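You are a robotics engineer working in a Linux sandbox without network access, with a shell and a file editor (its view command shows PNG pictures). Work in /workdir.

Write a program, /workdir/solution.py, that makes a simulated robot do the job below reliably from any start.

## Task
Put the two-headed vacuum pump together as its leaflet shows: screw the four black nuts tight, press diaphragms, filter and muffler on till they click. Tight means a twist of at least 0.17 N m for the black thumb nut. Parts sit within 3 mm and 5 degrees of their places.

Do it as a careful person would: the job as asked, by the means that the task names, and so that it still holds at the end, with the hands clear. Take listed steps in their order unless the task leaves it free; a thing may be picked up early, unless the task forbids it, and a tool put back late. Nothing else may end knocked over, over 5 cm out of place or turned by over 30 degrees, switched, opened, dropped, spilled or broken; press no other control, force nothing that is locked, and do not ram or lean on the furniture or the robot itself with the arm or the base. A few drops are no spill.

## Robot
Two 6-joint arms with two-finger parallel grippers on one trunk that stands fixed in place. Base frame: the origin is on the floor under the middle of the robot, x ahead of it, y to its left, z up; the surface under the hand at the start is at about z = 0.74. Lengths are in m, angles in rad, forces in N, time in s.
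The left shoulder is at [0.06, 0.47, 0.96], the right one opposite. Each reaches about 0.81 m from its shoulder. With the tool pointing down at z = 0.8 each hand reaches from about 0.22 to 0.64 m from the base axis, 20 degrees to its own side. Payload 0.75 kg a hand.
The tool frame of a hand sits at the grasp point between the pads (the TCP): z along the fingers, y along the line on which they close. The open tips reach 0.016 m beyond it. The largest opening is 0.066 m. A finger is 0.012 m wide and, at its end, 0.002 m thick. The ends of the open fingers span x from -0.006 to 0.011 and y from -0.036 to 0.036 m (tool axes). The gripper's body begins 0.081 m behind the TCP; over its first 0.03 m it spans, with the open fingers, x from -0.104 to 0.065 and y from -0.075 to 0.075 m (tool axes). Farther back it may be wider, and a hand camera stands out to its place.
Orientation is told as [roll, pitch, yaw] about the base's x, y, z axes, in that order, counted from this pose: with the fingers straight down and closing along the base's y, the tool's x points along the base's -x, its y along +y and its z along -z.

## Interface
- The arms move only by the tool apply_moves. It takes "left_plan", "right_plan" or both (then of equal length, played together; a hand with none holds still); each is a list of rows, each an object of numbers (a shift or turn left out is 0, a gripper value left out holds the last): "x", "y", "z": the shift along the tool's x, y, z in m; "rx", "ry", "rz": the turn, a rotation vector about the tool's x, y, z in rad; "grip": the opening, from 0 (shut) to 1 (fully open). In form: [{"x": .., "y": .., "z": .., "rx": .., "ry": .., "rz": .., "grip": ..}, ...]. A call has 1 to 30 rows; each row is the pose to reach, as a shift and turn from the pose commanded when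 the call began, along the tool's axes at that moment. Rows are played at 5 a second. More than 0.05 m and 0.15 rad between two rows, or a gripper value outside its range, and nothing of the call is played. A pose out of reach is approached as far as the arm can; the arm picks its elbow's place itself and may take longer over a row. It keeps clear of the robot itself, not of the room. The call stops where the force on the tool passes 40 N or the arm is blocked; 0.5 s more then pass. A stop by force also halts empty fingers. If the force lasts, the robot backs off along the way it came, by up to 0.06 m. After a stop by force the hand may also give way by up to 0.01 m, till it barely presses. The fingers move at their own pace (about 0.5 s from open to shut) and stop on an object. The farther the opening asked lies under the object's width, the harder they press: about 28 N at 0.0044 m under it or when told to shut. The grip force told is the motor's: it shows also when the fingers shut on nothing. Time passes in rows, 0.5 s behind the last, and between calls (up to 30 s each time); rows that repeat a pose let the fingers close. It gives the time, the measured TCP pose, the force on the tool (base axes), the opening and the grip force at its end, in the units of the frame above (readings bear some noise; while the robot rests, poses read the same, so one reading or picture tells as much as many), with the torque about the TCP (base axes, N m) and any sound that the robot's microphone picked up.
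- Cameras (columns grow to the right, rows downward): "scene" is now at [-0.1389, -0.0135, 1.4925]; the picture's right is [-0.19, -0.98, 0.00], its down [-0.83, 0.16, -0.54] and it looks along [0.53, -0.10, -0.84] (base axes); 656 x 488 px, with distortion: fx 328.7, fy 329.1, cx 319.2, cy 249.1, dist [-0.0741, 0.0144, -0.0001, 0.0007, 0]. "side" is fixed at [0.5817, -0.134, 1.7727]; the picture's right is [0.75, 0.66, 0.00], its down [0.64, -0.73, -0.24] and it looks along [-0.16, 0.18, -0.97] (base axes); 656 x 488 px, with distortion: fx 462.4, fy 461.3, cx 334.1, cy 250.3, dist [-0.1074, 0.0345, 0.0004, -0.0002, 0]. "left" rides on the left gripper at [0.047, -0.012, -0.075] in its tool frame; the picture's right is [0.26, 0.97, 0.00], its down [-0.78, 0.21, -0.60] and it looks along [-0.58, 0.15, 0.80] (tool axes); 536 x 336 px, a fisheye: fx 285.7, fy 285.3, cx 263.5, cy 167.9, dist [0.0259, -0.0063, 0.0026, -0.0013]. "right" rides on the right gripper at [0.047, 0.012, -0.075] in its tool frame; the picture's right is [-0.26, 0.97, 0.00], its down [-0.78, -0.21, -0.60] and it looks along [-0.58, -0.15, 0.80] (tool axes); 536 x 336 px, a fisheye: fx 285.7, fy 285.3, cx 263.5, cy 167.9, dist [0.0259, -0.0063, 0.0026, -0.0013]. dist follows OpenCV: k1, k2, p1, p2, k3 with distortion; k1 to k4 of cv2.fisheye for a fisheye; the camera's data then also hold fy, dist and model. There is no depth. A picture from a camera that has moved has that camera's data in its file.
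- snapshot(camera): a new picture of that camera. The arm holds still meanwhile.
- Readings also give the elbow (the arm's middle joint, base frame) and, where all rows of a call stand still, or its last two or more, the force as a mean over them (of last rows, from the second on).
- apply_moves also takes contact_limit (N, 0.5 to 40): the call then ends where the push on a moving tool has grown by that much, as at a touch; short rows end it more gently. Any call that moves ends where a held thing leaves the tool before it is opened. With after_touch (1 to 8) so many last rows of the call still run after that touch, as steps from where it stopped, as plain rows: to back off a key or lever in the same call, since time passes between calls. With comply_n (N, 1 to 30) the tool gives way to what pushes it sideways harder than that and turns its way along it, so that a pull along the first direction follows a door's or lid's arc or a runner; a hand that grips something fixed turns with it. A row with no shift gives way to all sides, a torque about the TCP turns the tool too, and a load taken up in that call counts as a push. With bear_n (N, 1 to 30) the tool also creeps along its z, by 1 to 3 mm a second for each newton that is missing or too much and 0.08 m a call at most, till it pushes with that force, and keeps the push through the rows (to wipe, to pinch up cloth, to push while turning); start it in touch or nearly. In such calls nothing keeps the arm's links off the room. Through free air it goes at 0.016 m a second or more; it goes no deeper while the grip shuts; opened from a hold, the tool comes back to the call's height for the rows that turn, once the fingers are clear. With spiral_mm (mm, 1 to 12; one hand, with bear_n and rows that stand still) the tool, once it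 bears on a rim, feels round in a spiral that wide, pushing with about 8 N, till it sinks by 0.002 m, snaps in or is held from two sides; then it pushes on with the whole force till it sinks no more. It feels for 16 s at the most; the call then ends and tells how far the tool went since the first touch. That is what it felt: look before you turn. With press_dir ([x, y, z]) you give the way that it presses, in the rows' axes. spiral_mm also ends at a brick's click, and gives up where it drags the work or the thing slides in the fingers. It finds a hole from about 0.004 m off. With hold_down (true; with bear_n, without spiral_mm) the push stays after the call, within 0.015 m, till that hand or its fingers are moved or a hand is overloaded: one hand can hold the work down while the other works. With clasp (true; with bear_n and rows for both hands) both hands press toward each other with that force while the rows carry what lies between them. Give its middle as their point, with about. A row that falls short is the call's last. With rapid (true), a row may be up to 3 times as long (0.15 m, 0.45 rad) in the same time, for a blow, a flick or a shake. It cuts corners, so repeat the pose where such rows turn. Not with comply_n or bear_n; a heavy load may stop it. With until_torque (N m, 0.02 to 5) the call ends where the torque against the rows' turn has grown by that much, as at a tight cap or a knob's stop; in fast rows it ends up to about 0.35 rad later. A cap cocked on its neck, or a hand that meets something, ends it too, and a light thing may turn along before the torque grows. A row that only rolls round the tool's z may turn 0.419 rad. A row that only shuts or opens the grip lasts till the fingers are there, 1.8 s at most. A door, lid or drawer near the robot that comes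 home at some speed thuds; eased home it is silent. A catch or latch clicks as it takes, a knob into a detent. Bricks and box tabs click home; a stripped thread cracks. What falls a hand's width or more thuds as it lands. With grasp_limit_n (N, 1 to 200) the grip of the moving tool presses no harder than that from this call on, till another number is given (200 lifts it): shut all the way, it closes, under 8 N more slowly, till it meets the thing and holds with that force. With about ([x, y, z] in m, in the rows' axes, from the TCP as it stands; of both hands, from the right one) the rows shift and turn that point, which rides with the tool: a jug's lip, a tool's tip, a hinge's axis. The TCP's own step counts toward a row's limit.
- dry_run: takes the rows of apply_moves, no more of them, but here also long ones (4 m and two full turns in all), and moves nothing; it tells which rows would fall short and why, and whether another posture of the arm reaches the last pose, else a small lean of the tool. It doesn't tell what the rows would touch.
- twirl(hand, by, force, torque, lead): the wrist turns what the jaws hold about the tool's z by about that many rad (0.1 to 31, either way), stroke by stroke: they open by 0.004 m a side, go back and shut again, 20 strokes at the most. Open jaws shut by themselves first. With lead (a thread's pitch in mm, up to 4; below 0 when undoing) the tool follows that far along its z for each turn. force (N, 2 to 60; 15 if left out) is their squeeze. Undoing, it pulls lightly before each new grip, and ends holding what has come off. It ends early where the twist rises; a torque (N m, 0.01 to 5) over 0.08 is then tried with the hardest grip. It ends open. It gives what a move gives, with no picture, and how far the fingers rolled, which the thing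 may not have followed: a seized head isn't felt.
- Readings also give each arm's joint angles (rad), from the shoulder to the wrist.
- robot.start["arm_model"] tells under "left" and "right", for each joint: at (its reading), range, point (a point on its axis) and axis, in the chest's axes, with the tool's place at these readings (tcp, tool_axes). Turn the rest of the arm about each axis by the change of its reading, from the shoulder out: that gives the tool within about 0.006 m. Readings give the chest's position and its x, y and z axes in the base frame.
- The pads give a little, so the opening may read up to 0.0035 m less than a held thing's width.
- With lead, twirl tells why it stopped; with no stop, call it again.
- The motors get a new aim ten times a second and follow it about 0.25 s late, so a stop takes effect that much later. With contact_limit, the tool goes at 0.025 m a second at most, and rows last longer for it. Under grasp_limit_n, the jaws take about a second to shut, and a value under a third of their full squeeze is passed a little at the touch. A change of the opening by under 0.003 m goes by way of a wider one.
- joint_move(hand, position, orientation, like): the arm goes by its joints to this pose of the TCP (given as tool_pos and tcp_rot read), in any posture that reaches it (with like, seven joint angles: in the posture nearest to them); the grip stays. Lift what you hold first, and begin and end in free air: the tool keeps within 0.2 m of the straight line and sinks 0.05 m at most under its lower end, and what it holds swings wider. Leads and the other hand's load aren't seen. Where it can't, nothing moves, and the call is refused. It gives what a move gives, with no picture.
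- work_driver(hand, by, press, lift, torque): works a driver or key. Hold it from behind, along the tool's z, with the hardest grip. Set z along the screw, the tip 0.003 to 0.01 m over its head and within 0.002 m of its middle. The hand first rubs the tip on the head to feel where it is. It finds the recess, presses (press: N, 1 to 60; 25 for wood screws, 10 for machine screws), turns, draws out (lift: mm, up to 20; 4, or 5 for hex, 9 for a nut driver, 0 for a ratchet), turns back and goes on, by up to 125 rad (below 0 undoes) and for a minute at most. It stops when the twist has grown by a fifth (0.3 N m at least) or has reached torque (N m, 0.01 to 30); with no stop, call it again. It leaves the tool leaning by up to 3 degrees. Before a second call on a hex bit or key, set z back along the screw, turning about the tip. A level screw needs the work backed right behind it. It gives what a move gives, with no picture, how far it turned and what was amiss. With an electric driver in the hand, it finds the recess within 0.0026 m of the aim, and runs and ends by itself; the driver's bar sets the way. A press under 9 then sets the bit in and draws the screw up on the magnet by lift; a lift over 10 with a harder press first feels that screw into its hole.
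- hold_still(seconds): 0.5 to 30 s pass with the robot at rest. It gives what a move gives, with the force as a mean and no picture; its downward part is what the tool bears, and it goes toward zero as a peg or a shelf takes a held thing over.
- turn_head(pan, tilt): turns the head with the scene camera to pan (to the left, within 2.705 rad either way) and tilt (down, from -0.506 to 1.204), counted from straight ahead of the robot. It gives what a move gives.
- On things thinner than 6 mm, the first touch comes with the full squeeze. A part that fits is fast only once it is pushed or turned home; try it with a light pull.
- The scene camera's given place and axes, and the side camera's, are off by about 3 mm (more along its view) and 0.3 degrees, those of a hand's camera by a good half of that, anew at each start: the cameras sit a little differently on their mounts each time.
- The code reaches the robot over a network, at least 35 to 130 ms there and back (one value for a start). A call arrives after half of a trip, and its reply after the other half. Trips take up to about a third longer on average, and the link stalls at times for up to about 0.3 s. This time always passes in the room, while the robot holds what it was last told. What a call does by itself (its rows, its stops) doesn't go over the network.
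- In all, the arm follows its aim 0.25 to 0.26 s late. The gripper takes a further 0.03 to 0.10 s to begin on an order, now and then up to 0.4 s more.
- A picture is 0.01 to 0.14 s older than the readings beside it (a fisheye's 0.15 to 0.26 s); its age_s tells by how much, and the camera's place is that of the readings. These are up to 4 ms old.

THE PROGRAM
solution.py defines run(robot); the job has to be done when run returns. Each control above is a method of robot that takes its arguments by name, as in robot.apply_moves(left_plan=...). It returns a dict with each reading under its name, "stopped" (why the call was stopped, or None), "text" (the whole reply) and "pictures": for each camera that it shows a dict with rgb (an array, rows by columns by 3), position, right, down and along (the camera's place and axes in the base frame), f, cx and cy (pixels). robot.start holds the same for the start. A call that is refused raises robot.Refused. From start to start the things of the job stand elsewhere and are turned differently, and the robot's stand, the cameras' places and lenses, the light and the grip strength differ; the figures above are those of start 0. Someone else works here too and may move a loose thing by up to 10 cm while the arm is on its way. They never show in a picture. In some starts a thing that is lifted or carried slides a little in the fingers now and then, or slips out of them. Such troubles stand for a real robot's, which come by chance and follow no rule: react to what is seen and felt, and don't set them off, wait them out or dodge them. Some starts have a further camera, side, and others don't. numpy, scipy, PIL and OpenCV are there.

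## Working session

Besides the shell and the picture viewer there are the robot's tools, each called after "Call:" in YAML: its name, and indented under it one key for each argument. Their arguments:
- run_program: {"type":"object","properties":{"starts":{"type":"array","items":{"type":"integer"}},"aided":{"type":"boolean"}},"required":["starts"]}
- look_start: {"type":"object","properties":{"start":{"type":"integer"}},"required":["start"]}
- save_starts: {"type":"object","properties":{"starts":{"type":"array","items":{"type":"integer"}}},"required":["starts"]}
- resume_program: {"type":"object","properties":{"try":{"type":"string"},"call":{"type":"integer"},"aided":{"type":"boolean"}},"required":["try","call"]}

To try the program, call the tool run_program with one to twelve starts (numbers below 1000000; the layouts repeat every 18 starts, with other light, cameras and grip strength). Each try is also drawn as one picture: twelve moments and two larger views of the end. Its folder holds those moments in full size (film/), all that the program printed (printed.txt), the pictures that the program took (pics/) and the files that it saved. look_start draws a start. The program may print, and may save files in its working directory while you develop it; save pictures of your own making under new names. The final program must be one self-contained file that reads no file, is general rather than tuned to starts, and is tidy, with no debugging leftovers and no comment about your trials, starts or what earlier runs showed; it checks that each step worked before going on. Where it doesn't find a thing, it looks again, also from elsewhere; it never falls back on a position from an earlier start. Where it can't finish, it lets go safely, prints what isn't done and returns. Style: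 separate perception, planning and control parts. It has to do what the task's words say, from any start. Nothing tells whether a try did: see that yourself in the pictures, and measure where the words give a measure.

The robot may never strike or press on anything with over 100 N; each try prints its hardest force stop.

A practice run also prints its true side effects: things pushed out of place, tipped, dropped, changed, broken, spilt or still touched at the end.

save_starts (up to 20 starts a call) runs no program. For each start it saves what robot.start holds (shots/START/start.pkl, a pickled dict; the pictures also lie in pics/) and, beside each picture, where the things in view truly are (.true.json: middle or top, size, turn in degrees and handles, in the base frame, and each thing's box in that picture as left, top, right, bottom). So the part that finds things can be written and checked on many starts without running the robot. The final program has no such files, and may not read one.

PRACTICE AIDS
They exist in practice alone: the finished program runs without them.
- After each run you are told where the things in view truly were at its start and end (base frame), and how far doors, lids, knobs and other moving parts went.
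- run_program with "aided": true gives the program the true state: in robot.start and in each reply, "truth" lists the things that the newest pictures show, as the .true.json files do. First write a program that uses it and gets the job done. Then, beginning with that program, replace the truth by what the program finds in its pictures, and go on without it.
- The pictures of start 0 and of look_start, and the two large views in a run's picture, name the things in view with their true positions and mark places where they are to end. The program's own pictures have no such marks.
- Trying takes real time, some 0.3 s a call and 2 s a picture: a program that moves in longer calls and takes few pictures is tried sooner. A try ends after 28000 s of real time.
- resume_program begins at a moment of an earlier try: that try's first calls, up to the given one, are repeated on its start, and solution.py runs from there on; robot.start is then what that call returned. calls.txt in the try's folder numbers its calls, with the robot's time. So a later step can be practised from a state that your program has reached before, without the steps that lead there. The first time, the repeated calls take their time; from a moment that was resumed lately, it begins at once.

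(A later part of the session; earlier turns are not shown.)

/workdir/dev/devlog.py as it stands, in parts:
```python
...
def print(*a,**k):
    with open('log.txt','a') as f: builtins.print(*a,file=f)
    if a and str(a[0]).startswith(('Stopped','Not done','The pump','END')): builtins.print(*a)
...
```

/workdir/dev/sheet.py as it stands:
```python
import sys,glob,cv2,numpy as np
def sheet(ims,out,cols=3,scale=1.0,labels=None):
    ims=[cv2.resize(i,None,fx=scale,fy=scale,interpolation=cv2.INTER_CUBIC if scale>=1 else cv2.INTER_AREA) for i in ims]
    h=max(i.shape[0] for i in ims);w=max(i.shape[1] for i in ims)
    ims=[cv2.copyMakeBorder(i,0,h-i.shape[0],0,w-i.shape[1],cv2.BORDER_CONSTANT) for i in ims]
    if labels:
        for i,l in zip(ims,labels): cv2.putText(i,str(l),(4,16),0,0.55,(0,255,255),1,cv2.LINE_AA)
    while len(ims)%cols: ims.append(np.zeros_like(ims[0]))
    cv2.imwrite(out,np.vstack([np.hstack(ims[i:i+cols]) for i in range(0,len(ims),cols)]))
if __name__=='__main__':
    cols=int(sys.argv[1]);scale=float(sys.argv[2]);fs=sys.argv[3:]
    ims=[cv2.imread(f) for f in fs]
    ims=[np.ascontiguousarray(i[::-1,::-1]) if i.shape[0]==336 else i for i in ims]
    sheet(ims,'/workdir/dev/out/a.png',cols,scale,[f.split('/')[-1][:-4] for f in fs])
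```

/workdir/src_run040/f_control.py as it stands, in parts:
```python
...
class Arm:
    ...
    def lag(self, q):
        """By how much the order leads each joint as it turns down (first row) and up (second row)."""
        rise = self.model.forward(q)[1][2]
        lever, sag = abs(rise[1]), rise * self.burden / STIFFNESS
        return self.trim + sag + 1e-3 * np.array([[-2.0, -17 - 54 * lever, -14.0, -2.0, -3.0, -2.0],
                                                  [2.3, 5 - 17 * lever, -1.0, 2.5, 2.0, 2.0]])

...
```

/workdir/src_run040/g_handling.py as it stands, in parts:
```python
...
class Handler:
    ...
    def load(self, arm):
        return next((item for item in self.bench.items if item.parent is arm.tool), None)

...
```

```bash
cd /workdir && awk '/CHECKPOINT.*blue head/{c++} c>=1' runs/040_start112/log.txt | cut -c1-260 | head -130
```

```text
== CHECKPOINT 205 t281.5 cpu38 wall604 blue head: blue pump head from [ 542. -279.] R cost 12 tilt 8 hold 0 to [340. -60. 740.]
 look v0209 t293.5 r B0.73 jump [ 0.4 -0.7  0.5 -0.2 -0.1 -0. ] 
    PLACE head 246 0.91 0.82 0.98 1.00
 look v0211 t295.1 r B0.78 jump [ 0.  -0.1 -0.1 -0.   0.   0. ] 
    PLACE head 297 0.89 0.81 0.98 1.00
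 look v0214 t297.6 r B0.75 jump [ 0.  0. -0. -0.  0.  0.] 
    PLACE head 330 0.88 0.83 0.98 1.00
 look v0218 t301.2 r B0.76 jump [ 0.   0.   0.1  0.  -0.  -0. ] head309:0.9 | grip [ 4.3 -0.2 18.5] at [   0.6 -254.1   12.4    0.1    0.8   17.5] 
 look v0222 t308.5 r B0.75 jump [-0.3  0.1 -0.3  0.2  0.1 -0.1] head310:0.9 | grip [ 4.3 -0.2 18.4] at [-200.6  -33.4   15.9    0.3    0.3    0.2] TRUE [-200.  -34.   16.] yaw 0 tilt 0 h25
    press c224 0.0 [-198.5  -33.8    0.4] F [-2. -4.  4.]
 look v0227 t315.3 r B0.81 jump [ 0.2 -0.1 -0.4 -0.1  0.1 -0. ] plat66:0.7
== CHECKPOINT 227 t315.3 cpu40 wall658 blue head: blue pump head from [342. -58.] L cost 5 tilt 28 hold 0 to [541.  45. 816.]
 look v0232 t325.6 l B0.81 jump [-1.2 -0.3  2.3 -0.2  0.1 -0.1] plat57:0.4
    PLACE head 230 0.94 0.69 0.98 1.00
 look v0234 t327.6 l B0.81 jump [-0.4 -0.1  0.4  0.1  0.   0.1] plat68:0.6
    PLACE head 307 0.91 0.79 0.97 1.00
 look v0237 t330.0 l B0.81 jump [-0.3  0.   0.1 -0.1 -0.  -0. ] plat89:0.4
    PLACE head 331 0.89 0.81 0.97 1.00
 look v0241 t334.8 l B0.78 jump [-0.  -0.   0.1  0.   0.   0. ] head145:0.1 | grip [ 7.3  0.  19.9] at [-197.9  -33.6   17.3    0.1   -0.     0.4] TRUE [-198.  -49.    0.] yaw 0 tilt 0 h25
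 look v0244 t340.2 l B0.84 jump [ 0.4 -0.2  0.4 -0.1 -0.1  0.1] head140:0.1 | grip [ 7.3  0.  19.9] at [  0.8  70.5 119.6  -0.2   0.1   0. ] TRUE [  1.  54. 101.] yaw -1 tilt 0 h26
 look v0246 t342.2 l B0.86 jump [-0.1 -0.1  0.1 -0.   0.   0. ] head142:0.1 | grip [ 7.3  0.  19.9] at [  3.3  65.3 116.9  -0.7  -1.4  -0.5] TRUE [ 3. 51. 93.] yaw -1 tilt 9 h34
    settle c249 False [  3.1  68.5 116.4] F [ 3. -6. 13.]
    press c251 3 [  4.7  68.2 113.1] F [ 2. -4. 11.]
    feel_round c252 0.0015 [  0.9  71.  113.2] F [ 1. -2. 11.]
    feel_round c253 0.003 [ -1.   68.2 113.2] F [-12.  11.   6.]
    press c254 0 [ -0.4  67.7 113.4] F [ 3. -4.  3.]
 look v0256 t365.2 l B0.84 jump [ 0.  0. -0.  0. -0.  0.] head144:0.1 | grip [ 7.3  0.  19.9] at [ -1.1  69.3 113.4  -0.3  -0.3   0.1] TRUE [ -2.  53. 100.] yaw -3 tilt 1 h26
 look v0258 t367.1 l B0.85 jump [-0.  -0.2  0.1 -0.  -0.   0. ] head142:0.1 | grip [ 7.3  0.  19.9] at [  1.2  67.9 113.3  -0.6  -0.7   0.2] TRUE [  1.  52. 100.] yaw -3 tilt 1 h26
    settle c261 False [  1.4  67.8 113.2] F [-0. -1. 11.]
    press c263 3 [  2.6  67.2 113.1] F [ 4. -6. 12.]
    feel_round c264 0.0015 [  0.8  70.5 113.1] F [-14.  13.   9.]
    feel_round c265 0.003 [  0.3  70.7 113.1] F [ 8. -8. 14.]
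    press c266 0 [  1.   70.4 113. ] F [ 13. -16.  12.]
 look v0268 t389.7 l B0.82 jump [-0.1  0.   0.   0.   0.   0. ] head143:0.1 | grip [ 7.3  0.  19.9] at [  1.5  70.1 113.1  -0.1  -0.5  -0.1] TRUE [  1.  54. 100.] yaw -4 tilt 0 h25
 look v0270 t391.5 l B0.83 jump [-0.1 -0.1  0.   0.  -0.   0. ] head138:0.1 | grip [ 7.3  0.  19.9] at [  2.7  69.4 113.   -0.3  -0.9   0.1] TRUE [  2.  54. 100.] yaw -4 tilt 0 h25
    settle c273 False [  2.5  69.6 113.1] F [-14.  15.  11.]
    press c275 3 [  4.1  68.2 112.9] F [ 2. -1. 14.]
    feel_round c276 0.0015 [  1.2  71.3 113. ] F [-10.  11.  12.]
    feel_round c277 0.003 [  0.4  71.  113.1] F [-1.  0. 12.]
    press c278 0 [  0.5  70.8 113.1] F [ 4. -5. 12.]
 look v0280 t414.3 l B0.84 jump [ 0.  -0.1  0.  -0.   0.   0. ] head146:0.1 | grip [ 7.3  0.  19.9] at [  0.9  70.6 113.1   0.   -0.3   0.6] TRUE [  1.  55. 100.] yaw -3 tilt 0 h25
 look v0282 t416.2 l B0.86 jump [-0.1  0.   0.   0.  -0.   0. ] head142:0.1 | grip [ 7.3  0.  19.9] at [  2.7  69.3 113.   -0.5  -0.9  -0. ] TRUE [  2.  53. 100.] yaw -4 tilt 0 h25
    settle c285 False [  2.5  69.3 113. ] F [-14.  14.  15.]
    press c287 3 [  3.6  68.  113.1] F [-3.  2. 16.]
    feel_round c288 0.0015 [  1.1  70.7 112.9] F [-14.  12.  11.]
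    feel_round c289 0.003 [  1.2  70.3 112.9] F [  9. -12.  18.]
    press c290 0 [  0.9  70.1 113. ] F [ 2. -5. 11.]
blue head: the blue head does not go on; trying again.
  ANCHOR c292 l adriftFalse miss [ 1.8 -2.4 12.1] st0.573
  ANCHOR c294 l adriftFalse miss [ 0.7 -5.1 14.5] st0.553
 look v0297 t446.2 l B0.82 jump [-0.   0.1  0.9  0.1  0.   0. ] head147:0.1 | grip [ 7.3  0.  19.9] at [-197.3  -34.    12.     0.5    0.1    0.3] TRUE [-200.  -48.    0.] yaw -7 tilt 0 h25
    press c299 0.0 [-194.6  -37.3   11.8] F [-6. 16. 15.]
 look v0302 t452.4 l B0.85 jump [ 0.2  0.3  0.6 -0.1  0.1  0.1] head230:0.1
== CHECKPOINT 302 t452.4 cpu46 wall992 blue head: blue pump head from [345. -60.] L cost 5 tilt 28 hold 0 to [541.  45. 816.]
  ANCHOR c303 l adriftFalse miss [ 4.  -5.1 12.6] st0.547
  ANCHOR c305 l adriftFalse miss [ 3.  -5.8 17.4] st0.554
 look v0308 t457.9 l B0.81 jump [-0.  -0.3  0.3 -0.   0.1 -0. ] head240:0.1
    PLACE head 240 0.10 0.73 0.49 0.75
blue head: the blue pump head is no longer where it was; trying again.
 look v0311 t460.9 l B0.83 jump [ 0.1  0.3  0.3  0.  -0.   0. ] 
 overlook v0314 [(' drive', 541.0, -25.0), (' plate', 541.0, 45.0), (' plate', 540.0, -95.0), ('p head', 540.0, -97.0), ('k pipe', 419.0, -15.0), ('phragm', 541.0, 46.0), ('phragm', 540.0, -96.0), ('filter', 637.0, -254.0), ('uffler', 683.0, 260.0), ('mb nut',
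== CHECKPOINT 314 t466.8 cpu62 wall1027 blue head: blue pump head from [341. -85.] R cost 13 tilt 8 hold 0 to [340. -60. 740.]
 look v0317 t486.0 r B0.84 jump [-0.4 -0.2  0.5  0.2  0.2  0.1] 
    PLACE head 237 0.94 0.78 0.99 1.00
 look v0319 t487.6 r B0.77 jump [-0.4  0.1 -0.6  0.   0.1  0. ] 
    PLACE head 293 0.90 0.80 0.98 1.00
 look v0322 t490.4 r B0.78 jump [-0.   0.   0.  -0.1 -0.1 -0. ] 
    PLACE head 326 0.87 0.80 0.98 1.00
 look v0325 t493.6 r B0.80 jump [-0.2 -0.  -0.1  0.   0.  -0. ] head304:0.9 | grip [ 5.5 -0.3 18.8] at [-201.2  -59.5   14.     0.2    0.3   -7.2] TRUE [-199.  -60.   13.] yaw -7 tilt 0 h26
 look v0329 t496.7 r B0.77 jump [ 0.   0.2  0.4  0.   0.  -0. ] head304:0.9 | grip [ 5.5 -0.3 18.8] at [-201.2  -35.5   15.1    0.1    0.1    0.3] TRUE [-199.  -36.   15.] yaw 0 tilt 0 h25
    press c331 0.0 [-200.8  -35.1    0.6] F [ 0. -0.  9.]
 look v0334 t503.0 r B0.81 jump [ 0.6  0.1 -0.2 -0.   0.2 -0.1] 
== CHECKPOINT 334 t503.0 cpu63 wall1072 blue head: blue pump head from [341. -60.] L cost 5 tilt 28 hold 0 to [541.  45. 816.]
  ANCHOR c337 l adriftFalse miss [ 1.9 -6.5 15.8] st0.552
  ANCHOR c339 l adriftFalse miss [ 2.7 -5.  16.3] st0.553
 look v0341 t515.1 l B0.82 jump [-0.3 -0.1  1.4 -0.1  0.2 -0.1] 
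    PLACE head 282 0.93 0.80 0.98 1.00
 look v0343 t516.6 l B0.83 jump [-0.2 -0.2 -0.   0.1 -0.  -0. ]  | NEW blue pump head [346.93 -65.42] | GONE blue pump head [341.56 -59.98]
    PLACE head 292 0.08 0.74 0.83 1.00
blue head: the blue pump head is no longer where it was; trying again.
 look v0346 t519.7 l B0.83 jump [ 0.2  0.2  0.4 -0.   0.   0.1] 
== CHECKPOINT 346 t519.7 cpu65 wall1092 blue head: blue pump head from [346. -65.] L cost 5 tilt 28 hold 0 to [542.  45. 816.]
  ANCHOR c347 l adriftFalse miss [ 0.8 -5.4 11.8] st0.550
  ANCHOR c349 l adriftFalse miss [ 3.2 -3.9 15.2] st0.560
  ANCHOR c351 l adriftFalse miss [ 2.9 -3.7 10.7] st0.559
 look v0353 t525.6 l B0.81 jump [-0.2 -0.3  0.5 -0.2 -0.1 -0.1] 
    PLACE head 276 0.93 0.77 0.97 1.00
 look v0355 t527.3 l B0.83 jump [-0.4  0.  -0.2  0.2  0.   0. ] head300:0.7
    PLACE head 300 0.68 0.86 0.97 1.00
 look v0362 t534.0 l B0.84 jump [-0.2  0.   0.3 -0.  -0.1 -0. ]  | NEW blue pump head [358.85 -78.4 ] | GONE blue pump head [350.6  -69.59]
    PLACE head 297 0.09 0.67 0.76 1.00
blue head: the blue pump head is no longer where it was; trying again.
 look v0365 t537.2 l B0.81 jump [ 0.3 -0.1  0.5 -0.   0.1 -0. ] 
== CHECKPOINT 365 t537.2 cpu80 wall1126 blue head: blue pump head from [358. -76.] R cost 13 tilt 8 hold 0 to [340. -60. 740.]
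 look v0370 t561.4 r B0.83 jump [-0.2  0.2  0.1  0.   0.2 -0. ] 
    PLACE head 253 0.94 0.82 0.98 1.00
 look v0372 t563.1 r B0.74 jump [ 0.1 -0.   0.   0.  -0.  -0.1] 
    PLACE head 302 0.91 0.80 0.98 1.00
 look v0374 t564.5 r B0.72 jump [-0.1 -0.   0.6 -0.  -0.  -0.1] 
    PLACE head 322 0.87 0.80 0.98 1.00
 look v0379 t569.7 r B0.77 jump [-0.2  0.1 -0.4  0.   0.1  0. ] head309:0.8 | grip [ 4.5 -0.3 18.1] at [-184.   -50.9   14.7   -0.     0.4    3.1] TRUE [-182.  -52.   14.] yaw 4 tilt 0 h25
 look v0383 t572.8 r B0.79 jump [-0.1 -0.   0.   0.1  0.1 -0. ] head309:0.9 | grip [ 4.5 -0.2 18.1] at [-201.7  -34.9   17.2    0.    -0.1    0.3] TRUE [-200.  -36.   16.] yaw 1 tilt 0 h26
    press c385 0.0 [-200.   -33.     0.7] F [-0. -2.  7.]
 look v0388 t578.9 r B0.83 jump [ 0.6 -0.3 -0.7 -0.1  0.1 -0.1] 
== CHECKPOINT 388 t578.9 cpu81 wall1161 blue head: blue pump head from [342. -58.] L cost 5 tilt 28 hold 0 to [541.  45. 816.]
  ANCHOR c391 l adriftFalse miss [ 1.9 -6.5 17.7] st0.551
  ANCHOR c393 l adriftFalse miss [ 0.  -3.7 11.6] st0.552
 look v0395 t590.9 l B0.80 jump [-0.  -0.1  1.  -0.   0.   0.1] 
    PLACE head 267 0.91 0.75 0.97 1.00
 look v0397 t592.6 l B0.85 jump [-0.4 -0.  -0.1  0.1 -0.   0. ] plat39:0.7 head294:0.6
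    PLACE head 294 0.63 0.78 0.97 1.00
 look v0404 t599.5 l B0.83 jump [-0.1 -0.1  0.1 -0.1 -0.1 -0.1] plat34:0.6 | NEW blue pump head [354.76 -77.27] | GONE blue pump head [346.44 -65.75]
    PLACE head 296 0.11 0.65 0.70 1.00
blue head: the blue pump head is no longer where it was; trying again.
 look v0407 t602.6 l B0.83 jump [ 0.2  0.1  0.4 -0.   0.2  0.1] 
== CHECKPOINT 407 t602.6 cpu83 wall1184 blue head: blue pump head from [354. -75.] L cost 6 tilt 28 hold 0 to [542.  45. 816.]
  ANCHOR c408 l adriftFalse miss [ 1.3 -4.2 15.3] st0.567
  ANCHOR c410 l adriftFalse miss [ 0.9 -6.8 15.9] st0.578
  ANCHOR c412 l adriftFalse miss [-0.  -4.8 17.4] st0.580
 look v0414 t608.5 l B0.79 jump [-0.1  0.   0.6  0.   0.1  0. ] plat135:0.7
    PLACE head 288 0.93 0.78 0.98 1.00
 look v0416 t610.0 l B0.82 jump [-0.1 -0.2 -0.1 -0.  -0.   0. ] 
    PLACE head 346 0.90 0.84 0.97 1.00
 look v0421 t614.6 l B0.82 jump [ 0.1  0.   0.  -0.  -0.  -0. ] plat93:0.6
    PLACE head 330 0.88 0.80 0.97 0.99
 look v0424 t617.8 l B0.82 jump [ 0.1  0.1 -0.1 -0.1 -0.   0. ] plat91:0.5 head302:0.9 | grip [ 6.6  0.3 19.7] at [-189.4  -44.5    0.6    1.     0.1    3.1] TRUE [-189.  -45.    0.] yaw 3 tilt 1 h27
  ANCHOR c425 l adriftFalse miss [ 0.9 -1.4 11.1] st0.578
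  ANCHOR c427 l adriftFalse miss [ 2.9 -0.8 12.3] st0.576
 look v0429 t624.9 l B0.88 jump [ 0.5 -0.1  0.3 -0.  -0.1  0.1] head302:0.9 | grip [ 6.6  0.3 19.7] at [ -1.2  71.4 108.8   0.8   0.8   0.2] TRUE [  0.  71. 107.] yaw 0 tilt 1 h27
 look v0431 t626.5 l B0.85 jump [-0.  -0.3 -0.2 -0.  -0.1  0.2] head302:0.8 | grip [ 6.6  0.4 19.7] at [  0.6  70.3 101.    0.3  -0.1   0.2] TRUE [  2.  70. 100.] yaw 0 tilt 0 h25
```

```bash
cd /workdir && cat dev/t12.py | head -20; cat > /tmp/d4.py <<'E'
import pickle,glob,numpy as np
np.set_printoptions(precision=0,suppress=True,linewidth=200)
def recs(f):
    out=[]
    with open(f,'rb') as h:
        try:
            while 1: out.append(pickle.load(h))
        except EOFError: return out
for f in sorted(glob.glob('/workdir/runs/040*/lag.pkl'))+sorted(glob.glob('/workdir/runs/039*/lag.pkl')):
    R=[r for r in recs(f) if 'trim' in r]
    for side in ('left','right'):
        T=np.array([r['trim'] for r in R if r['side']==side])*1e3
        print(f.split('/')[-2][-3:],side[0],'min',T.min(0)[0],T.min(0)[1],'max',T.max(0)[0],T.max(0)[1])
E
python3 /tmp/d4.py; python3 dev/sheet.py 2 1.0 runs/040_start112/v0237.jpg runs/040_start112/v0241.jpg
```

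```text
import pickle,glob,sys,numpy as np
np.set_printoptions(precision=1,suppress=True,linewidth=200)
def recs(f):
    R=[]
    with open(f,'rb') as h:
        while True:
            try: R.append(pickle.load(h))
            except EOFError: break
    return R
if __name__=='__main__':
  for f in sorted(glob.glob('runs/03[78]*/lag.pkl')):
    R=recs(f)
    for side in('left','right'):
        S=[r for r in R if r['side']==side and 'q' in r and r['free'] and r['done'] and not r['adrift']]
        if not S: continue
        miss=np.array([(r['J']@(r['end']-r['q']))[:3] for r in S])*1e3
        dq=np.array([r['end']-r['q'] for r in S])*1e3
        for c in('glide','settle'):
            m=np.array([r['caller']==c for r in S])
            if m.any(): print(f[5:17],side[0],c,m.sum(),'rms xyz',np.sqrt((miss[m]**2).mean(0)),'mean',miss[m].mean(0),'dq rms',np.sqrt((dq[m]**2).mean(0)),'mean',dq[m].mean(0))
112 l min [-4. -9. -2. -4. -5. -5.] [-3. -4. -2. -2. -2. -3.] max [ 1. 18.  6.  9.  4.  1.] [ 1. 25.  4. 12.  9.  3.]
112 r min [-1. -6. -3. -3. -5. -3.] [-1. -5. -3. -4. -3. -3.] max [0. 1. 5. 2. 1. 4.] [2. 3. 4. 2. 2. 4.]
113 l min [-1. -6. -4. -3. -5. -8.] [-1. -7. -4. -2. -2. -8.] max [1. 1. 7. 5. 3. 0.] [2. 1. 6. 4. 5. 2.]
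113 r min [-1. -2. -6. -2. -3. -4.] [-1. -2. -6. -1. -2. -3.] max [0. 2. 1. 1. 2. 0.] [0. 4. 1. 3. 2. 5.]
114 l min [-1. -6. -1. -3. -4. -4.] [-1. -5. -3. -2. -2. -3.] max [0. 0. 5. 1. 2. 1.] [1. 2. 3. 2. 4. 2.]
114 r min [ -3.  -2. -10.  -3.  -5.  -2.] [ -3.  -2. -12.  -2.  -3.  -2.] max [0. 5. 3. 1. 4. 3.] [0. 7. 1. 2. 7. 4.]
115 l min [ -1.  -9.  -6.  -1. -10.  -1.] [-1. -6. -4. -2. -7. -3.] max [1. 3. 7. 3. 6. 1.] [ 1.  4. 10.  2.  6.  1.]
115 r min [-1. -4. -3. -4. -6. -2.] [-1. -3. -5. -3. -4. -1.] max [1. 1. 5. 1. 0. 3.] [2. 2. 3. 1. 4. 4.]
116 l min [ -2.  -4.  -7.  -2.  -6. -10.] [-1. -3. -5. -1. -1. -9.] max [0. 2. 4. 8. 7. 0.] [0. 2. 5. 8. 7. 1.]
116 r min [ -2.  -6.  -4.  -4. -10.  -0.] [-1. -4. -3. -4. -6. -2.] max [0. 1. 8. 3. 2. 6.] [1. 2. 8. 2. 2. 4.]
117 l min [ -2.  -8.  -5.  -5. -11.  -2.] [-1. -6. -3. -3. -8. -2.] max [ 1.  2. 10.  1.  5.  3.] [ 2.  3. 10.  1.  3.  4.]
117 r min [-2. -7. -3. -1. -8. -4.] [-1. -6. -2. -1. -5. -5.] max [1. 1. 5. 7. 2. 2.] [ 1.  1. 10.  7.  3.  0.]
118 l min [-1. -4. -1. -3. -5. -3.] [-1. -4. -2. -2. -3. -2.] max [1. 0. 5. 2. 0. 1.] [1. 1. 3. 3. 2. 2.]
118 r min [ -0.  -3. -10.   0.  -3.  -6.] [-0. -3. -8. -0. -1. -8.] max [1. 1. 0. 9. 5. 1.] [2. 3. 0. 7. 7. 1.]
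119 l min [-1. -6. -1. -5. -4. -2.] [-0. -4.  0. -3. -3. -1.] max [1. 0. 4. 1. 2. 3.] [1. 2. 5. 2. 3. 5.]
119 r min [-2. -3. -5. -3. -2. -3.] [-1. -4. -3. -2. -2. -2.] max [2. 1. 3. 4. 5. 5.] [4. 2. 4. 4. 5. 4.]
120 l min [ -1.  -6.  -2.  -4. -10.  -5.] [-1. -6. -1. -4. -9. -4.] max [ 2.  1. 10.  5.  1.  4.] [ 1.  2. 10.  5.  0.  5.]
120 r min [-1. -5. -2. -5. -5. -1.] [-1. -5. -1. -3. -4.  0.] max [1. 0. 4. 2. 2. 3.] [2. 1. 3. 4. 3. 5.]
121 l min [ -2. -14.  -2.  -1.  -9.  -2.] [ -1. -15.  -1.  -1.  -6.  -2.] max [ 2.  0. 12.  3.  2.  4.] [ 3.  0. 12.  2.  2.  2.]
121 r min [ -4. -13.   0.  -5.  -9.  -4.] [ -4. -11.   0.  -4.  -8.  -1.] max [ 1.  0. 17.  4.  2.  3.] [ 2.  0. 14.  5.  1.  7.]
122 l min [-2. -7. -2. -3. -3. -3.] [-1. -8. -3. -2. -4. -3.] max [0. 1. 8. 2. 1. 2.] [0. 1. 5. 3. 0. 4.]
122 r min [-1. -5. -4. -1. -5. -4.] [-1. -5. -4. -1. -4. -4.] max [0. 2. 5. 4. 2. 1.] [1. 2. 3. 4. 2. 1.]
123 l min [-1. -4. -1. -3. -3. -5.] [-1. -3. -1. -2. -3. -4.] max [0. 0. 3. 2. 2. 2.] [0. 1. 2. 2. 2. 3.]
123 r min [-1. -3. -3. -4. -4. -2.] [-1. -5. -3. -4. -2. -2.] max [0. 1. 2. 2. 5. 3.] [1. 1. 2. 3. 5. 3.]
100 l min [-5. -4. -5. -4. -6. -4.] [-4. -4. -4. -3. -4. -3.] max [1. 0. 5. 2. 8. 2.] [1. 0. 3. 3. 8. 3.]
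100 r min [-1. -7. -8. -3. -3. -3.] [-1. -8. -6. -3. -2. -4.] max [1. 2. 4. 5. 5. 3.] [2. 5. 4. 5. 5. 2.]
101 l min [ -2. -12.  -3.  -2. -10.  -3.] [ -2. -10.  -2.  -1.  -6.  -2.] max [ 0.  1. 13.  2.  2.  1.] [ 0.  2. 14.  3.  3.  3.]
101 r min [-2. -3. -6. -4. -3. -3.] [-1. -3. -6. -2. -3. -1.] max [1. 1. 3. 2. 4. 3.] [2. 2. 2. 4. 6. 5.]
102 l min [-0. -3. -2. -4. -5. -1.] [-0. -2. -1. -3. -4. -0.] max [1. 0. 2. 1. 2. 2.] [1. 1. 2. 1. 1. 4.]
102 r min [ 0. -4. -4. -2. -5. -2.] [ 0. -5. -5. -2. -3. -1.] max [2. 1. 2. 2. 4. 3.] [1. 1. 2. 4. 6. 4.]
103 l min [-1. -2. -0. -1. -4. -2.] [-1. -3. -1.  0. -3. -1.] max [0. 0. 3. 1. 1. 0.] [0. 0. 2. 2. 2. 1.]
103 r min [-0.  0. -2. -0.  0.  0.] [-0.  0. -1. -0.  0.  0.] max [0. 1. 0. 0. 1. 1.] [0. 1. 0. 0. 1. 1.]
104 l min [-1. -4. -2. -4. -4. -1.] [-1. -4. -2. -4. -2. -2.] max [2. 2. 5. 0. 3. 4.] [2. 3. 3. 0. 4. 4.]
104 r min [-1. -2. -3. -2. -3. -0.] [-1. -3. -3. -1. -2. -1.] max [1. 1. 2. 1. 5. 5.] [2. 1. 1. 1. 4. 4.]
105 l min [-1. -3. -1. -4. -6. -3.] [-0. -2. -2. -3. -4. -3.] max [1. 1. 3. 2. 2. 3.] [1. 2. 1. 1. 2. 4.]
105 r min [ -1. -13.  -1.  -4.  -7.  -2.] [ -0. -15.  -1.  -4.  -4.  -1.] max [2. 0. 9. 4. 5. 4.] [2. 0. 7. 6. 6. 4.]
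106 l min [-2. -1. -9. -2. -1. -3.] [-1. -1. -8. -2. -1. -4.] max [1. 3. 0. 3. 5. 2.] [1. 3. 1. 2. 4. 2.]
106 r min [-0. -2. -6. -4. -6. -3.] [-0. -3. -4. -3. -4. -2.] max [2. 1. 3. 2. 2. 3.] [1. 1. 3. 2. 3. 5.]
107 l min [ 0. -2.  0. -0. -4. -2.] [ 0. -3.  0. -0. -3. -2.] max [0. 0. 5. 3. 0. 0.] [1. 0. 4. 3. 0. 0.]
107 r min [ 0. -4. -1. -2. -4.  0.] [ 0. -5. -1. -2. -4.  0.] max [1. 0. 3. 0. 0. 2.] [1. 1. 3. 0. 0. 2.]
108 l min [-1. -4. -4. -4. -3. -3.] [-1. -4. -4. -3. -2. -2.] max [1. 1. 6. 3. 3. 3.] [1. 2. 4. 3. 3. 3.]
108 r min [-5. -4. -9. -4. -2. -4.] [ -5.  -4. -10.  -3.  -1.  -2.] max [0. 0. 4. 2. 7. 3.] [0. 5. 3. 2. 6. 4.]
109 l min [-2. -4. -5. -3. -6. -2.] [-1. -4. -4. -3. -3. -0.] max [1. 0. 3. 1. 2. 3.] [1. 2. 3. 1. 5. 3.]
109 r min [ -2.  -9.  -9. -13.  -3.  -2.] [ -1.  -9.  -8. -10.  -2.  -2.] max [0. 0. 3. 3. 7. 8.] [ 2.  0.  3.  3.  8. 10.]
110 l min [-1. -2. -7. -2. -2. -4.] [-1. -3. -5. -3. -1. -4.] max [1. 2. 3. 3. 6. 2.] [1. 2. 2. 2. 7. 5.]
110 r min [-1. -5. -7. -2. -8. -2.] [-1. -6. -5. -2. -6. -1.] max [3. 3. 4. 4. 6. 3.] [4. 3. 7. 5. 6. 4.]
111 l min [-2. -3. -3. -4. -9. -4.] [-1. -3. -2. -1. -6. -3.] max [1. 0. 3. 2. 1. 1.] [2. 1. 5. 4. 1. 3.]
111 r min [-0. -5. -2. -2. -7. -1.] [-0. -5. -1. -3. -6. -0.] max [1. 0. 4. 4. 0. 3.] [1. 0. 5. 4. 2. 4.]
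```

View /workdir/dev/out/a.png

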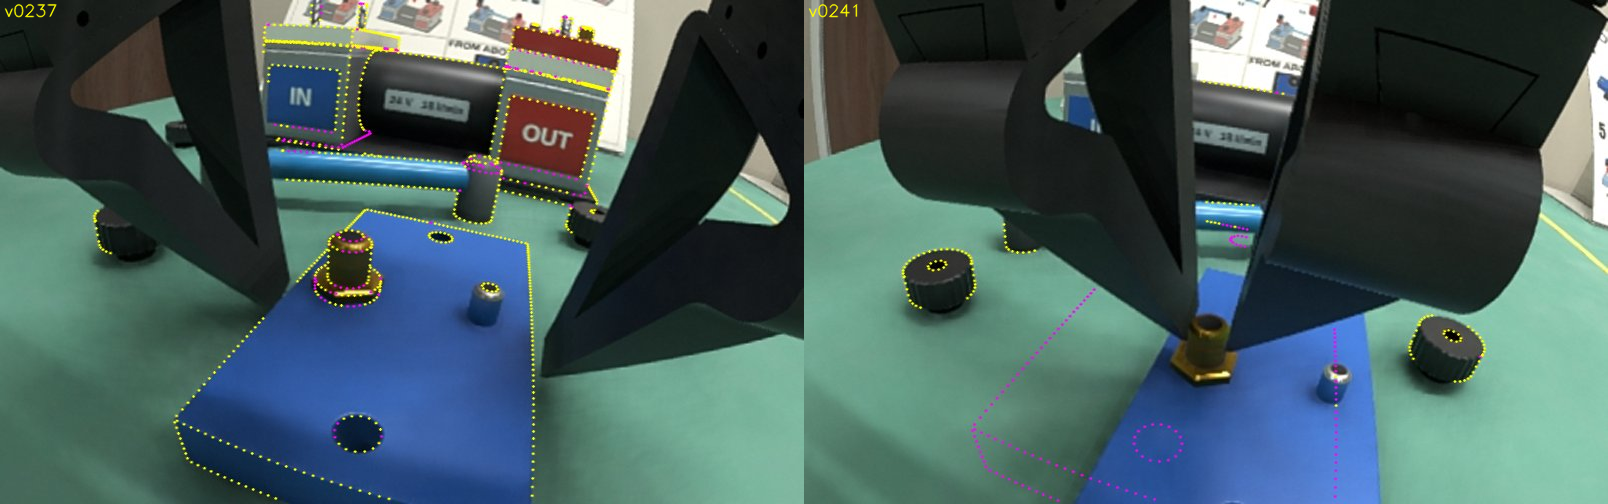

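```bash
cd /workdir; ls; wc -l src/*.py
```

```text
dev
pics
runs
shots
solution.py
solution_safe027.py
src
src_old1
src_old2
src_old3
src_old4
src_old5
src_old6
src_old7
src_old8
src_run040
start0
   143 src/a_geometry.py
   135 src/b_shapes.py
   128 src/c_parts.py
   521 src/d_perception.py
   533 src/e_planning.py
   238 src/f_control.py
   237 src/g_handling.py
   281 src/h_job.py
  2216 total
```

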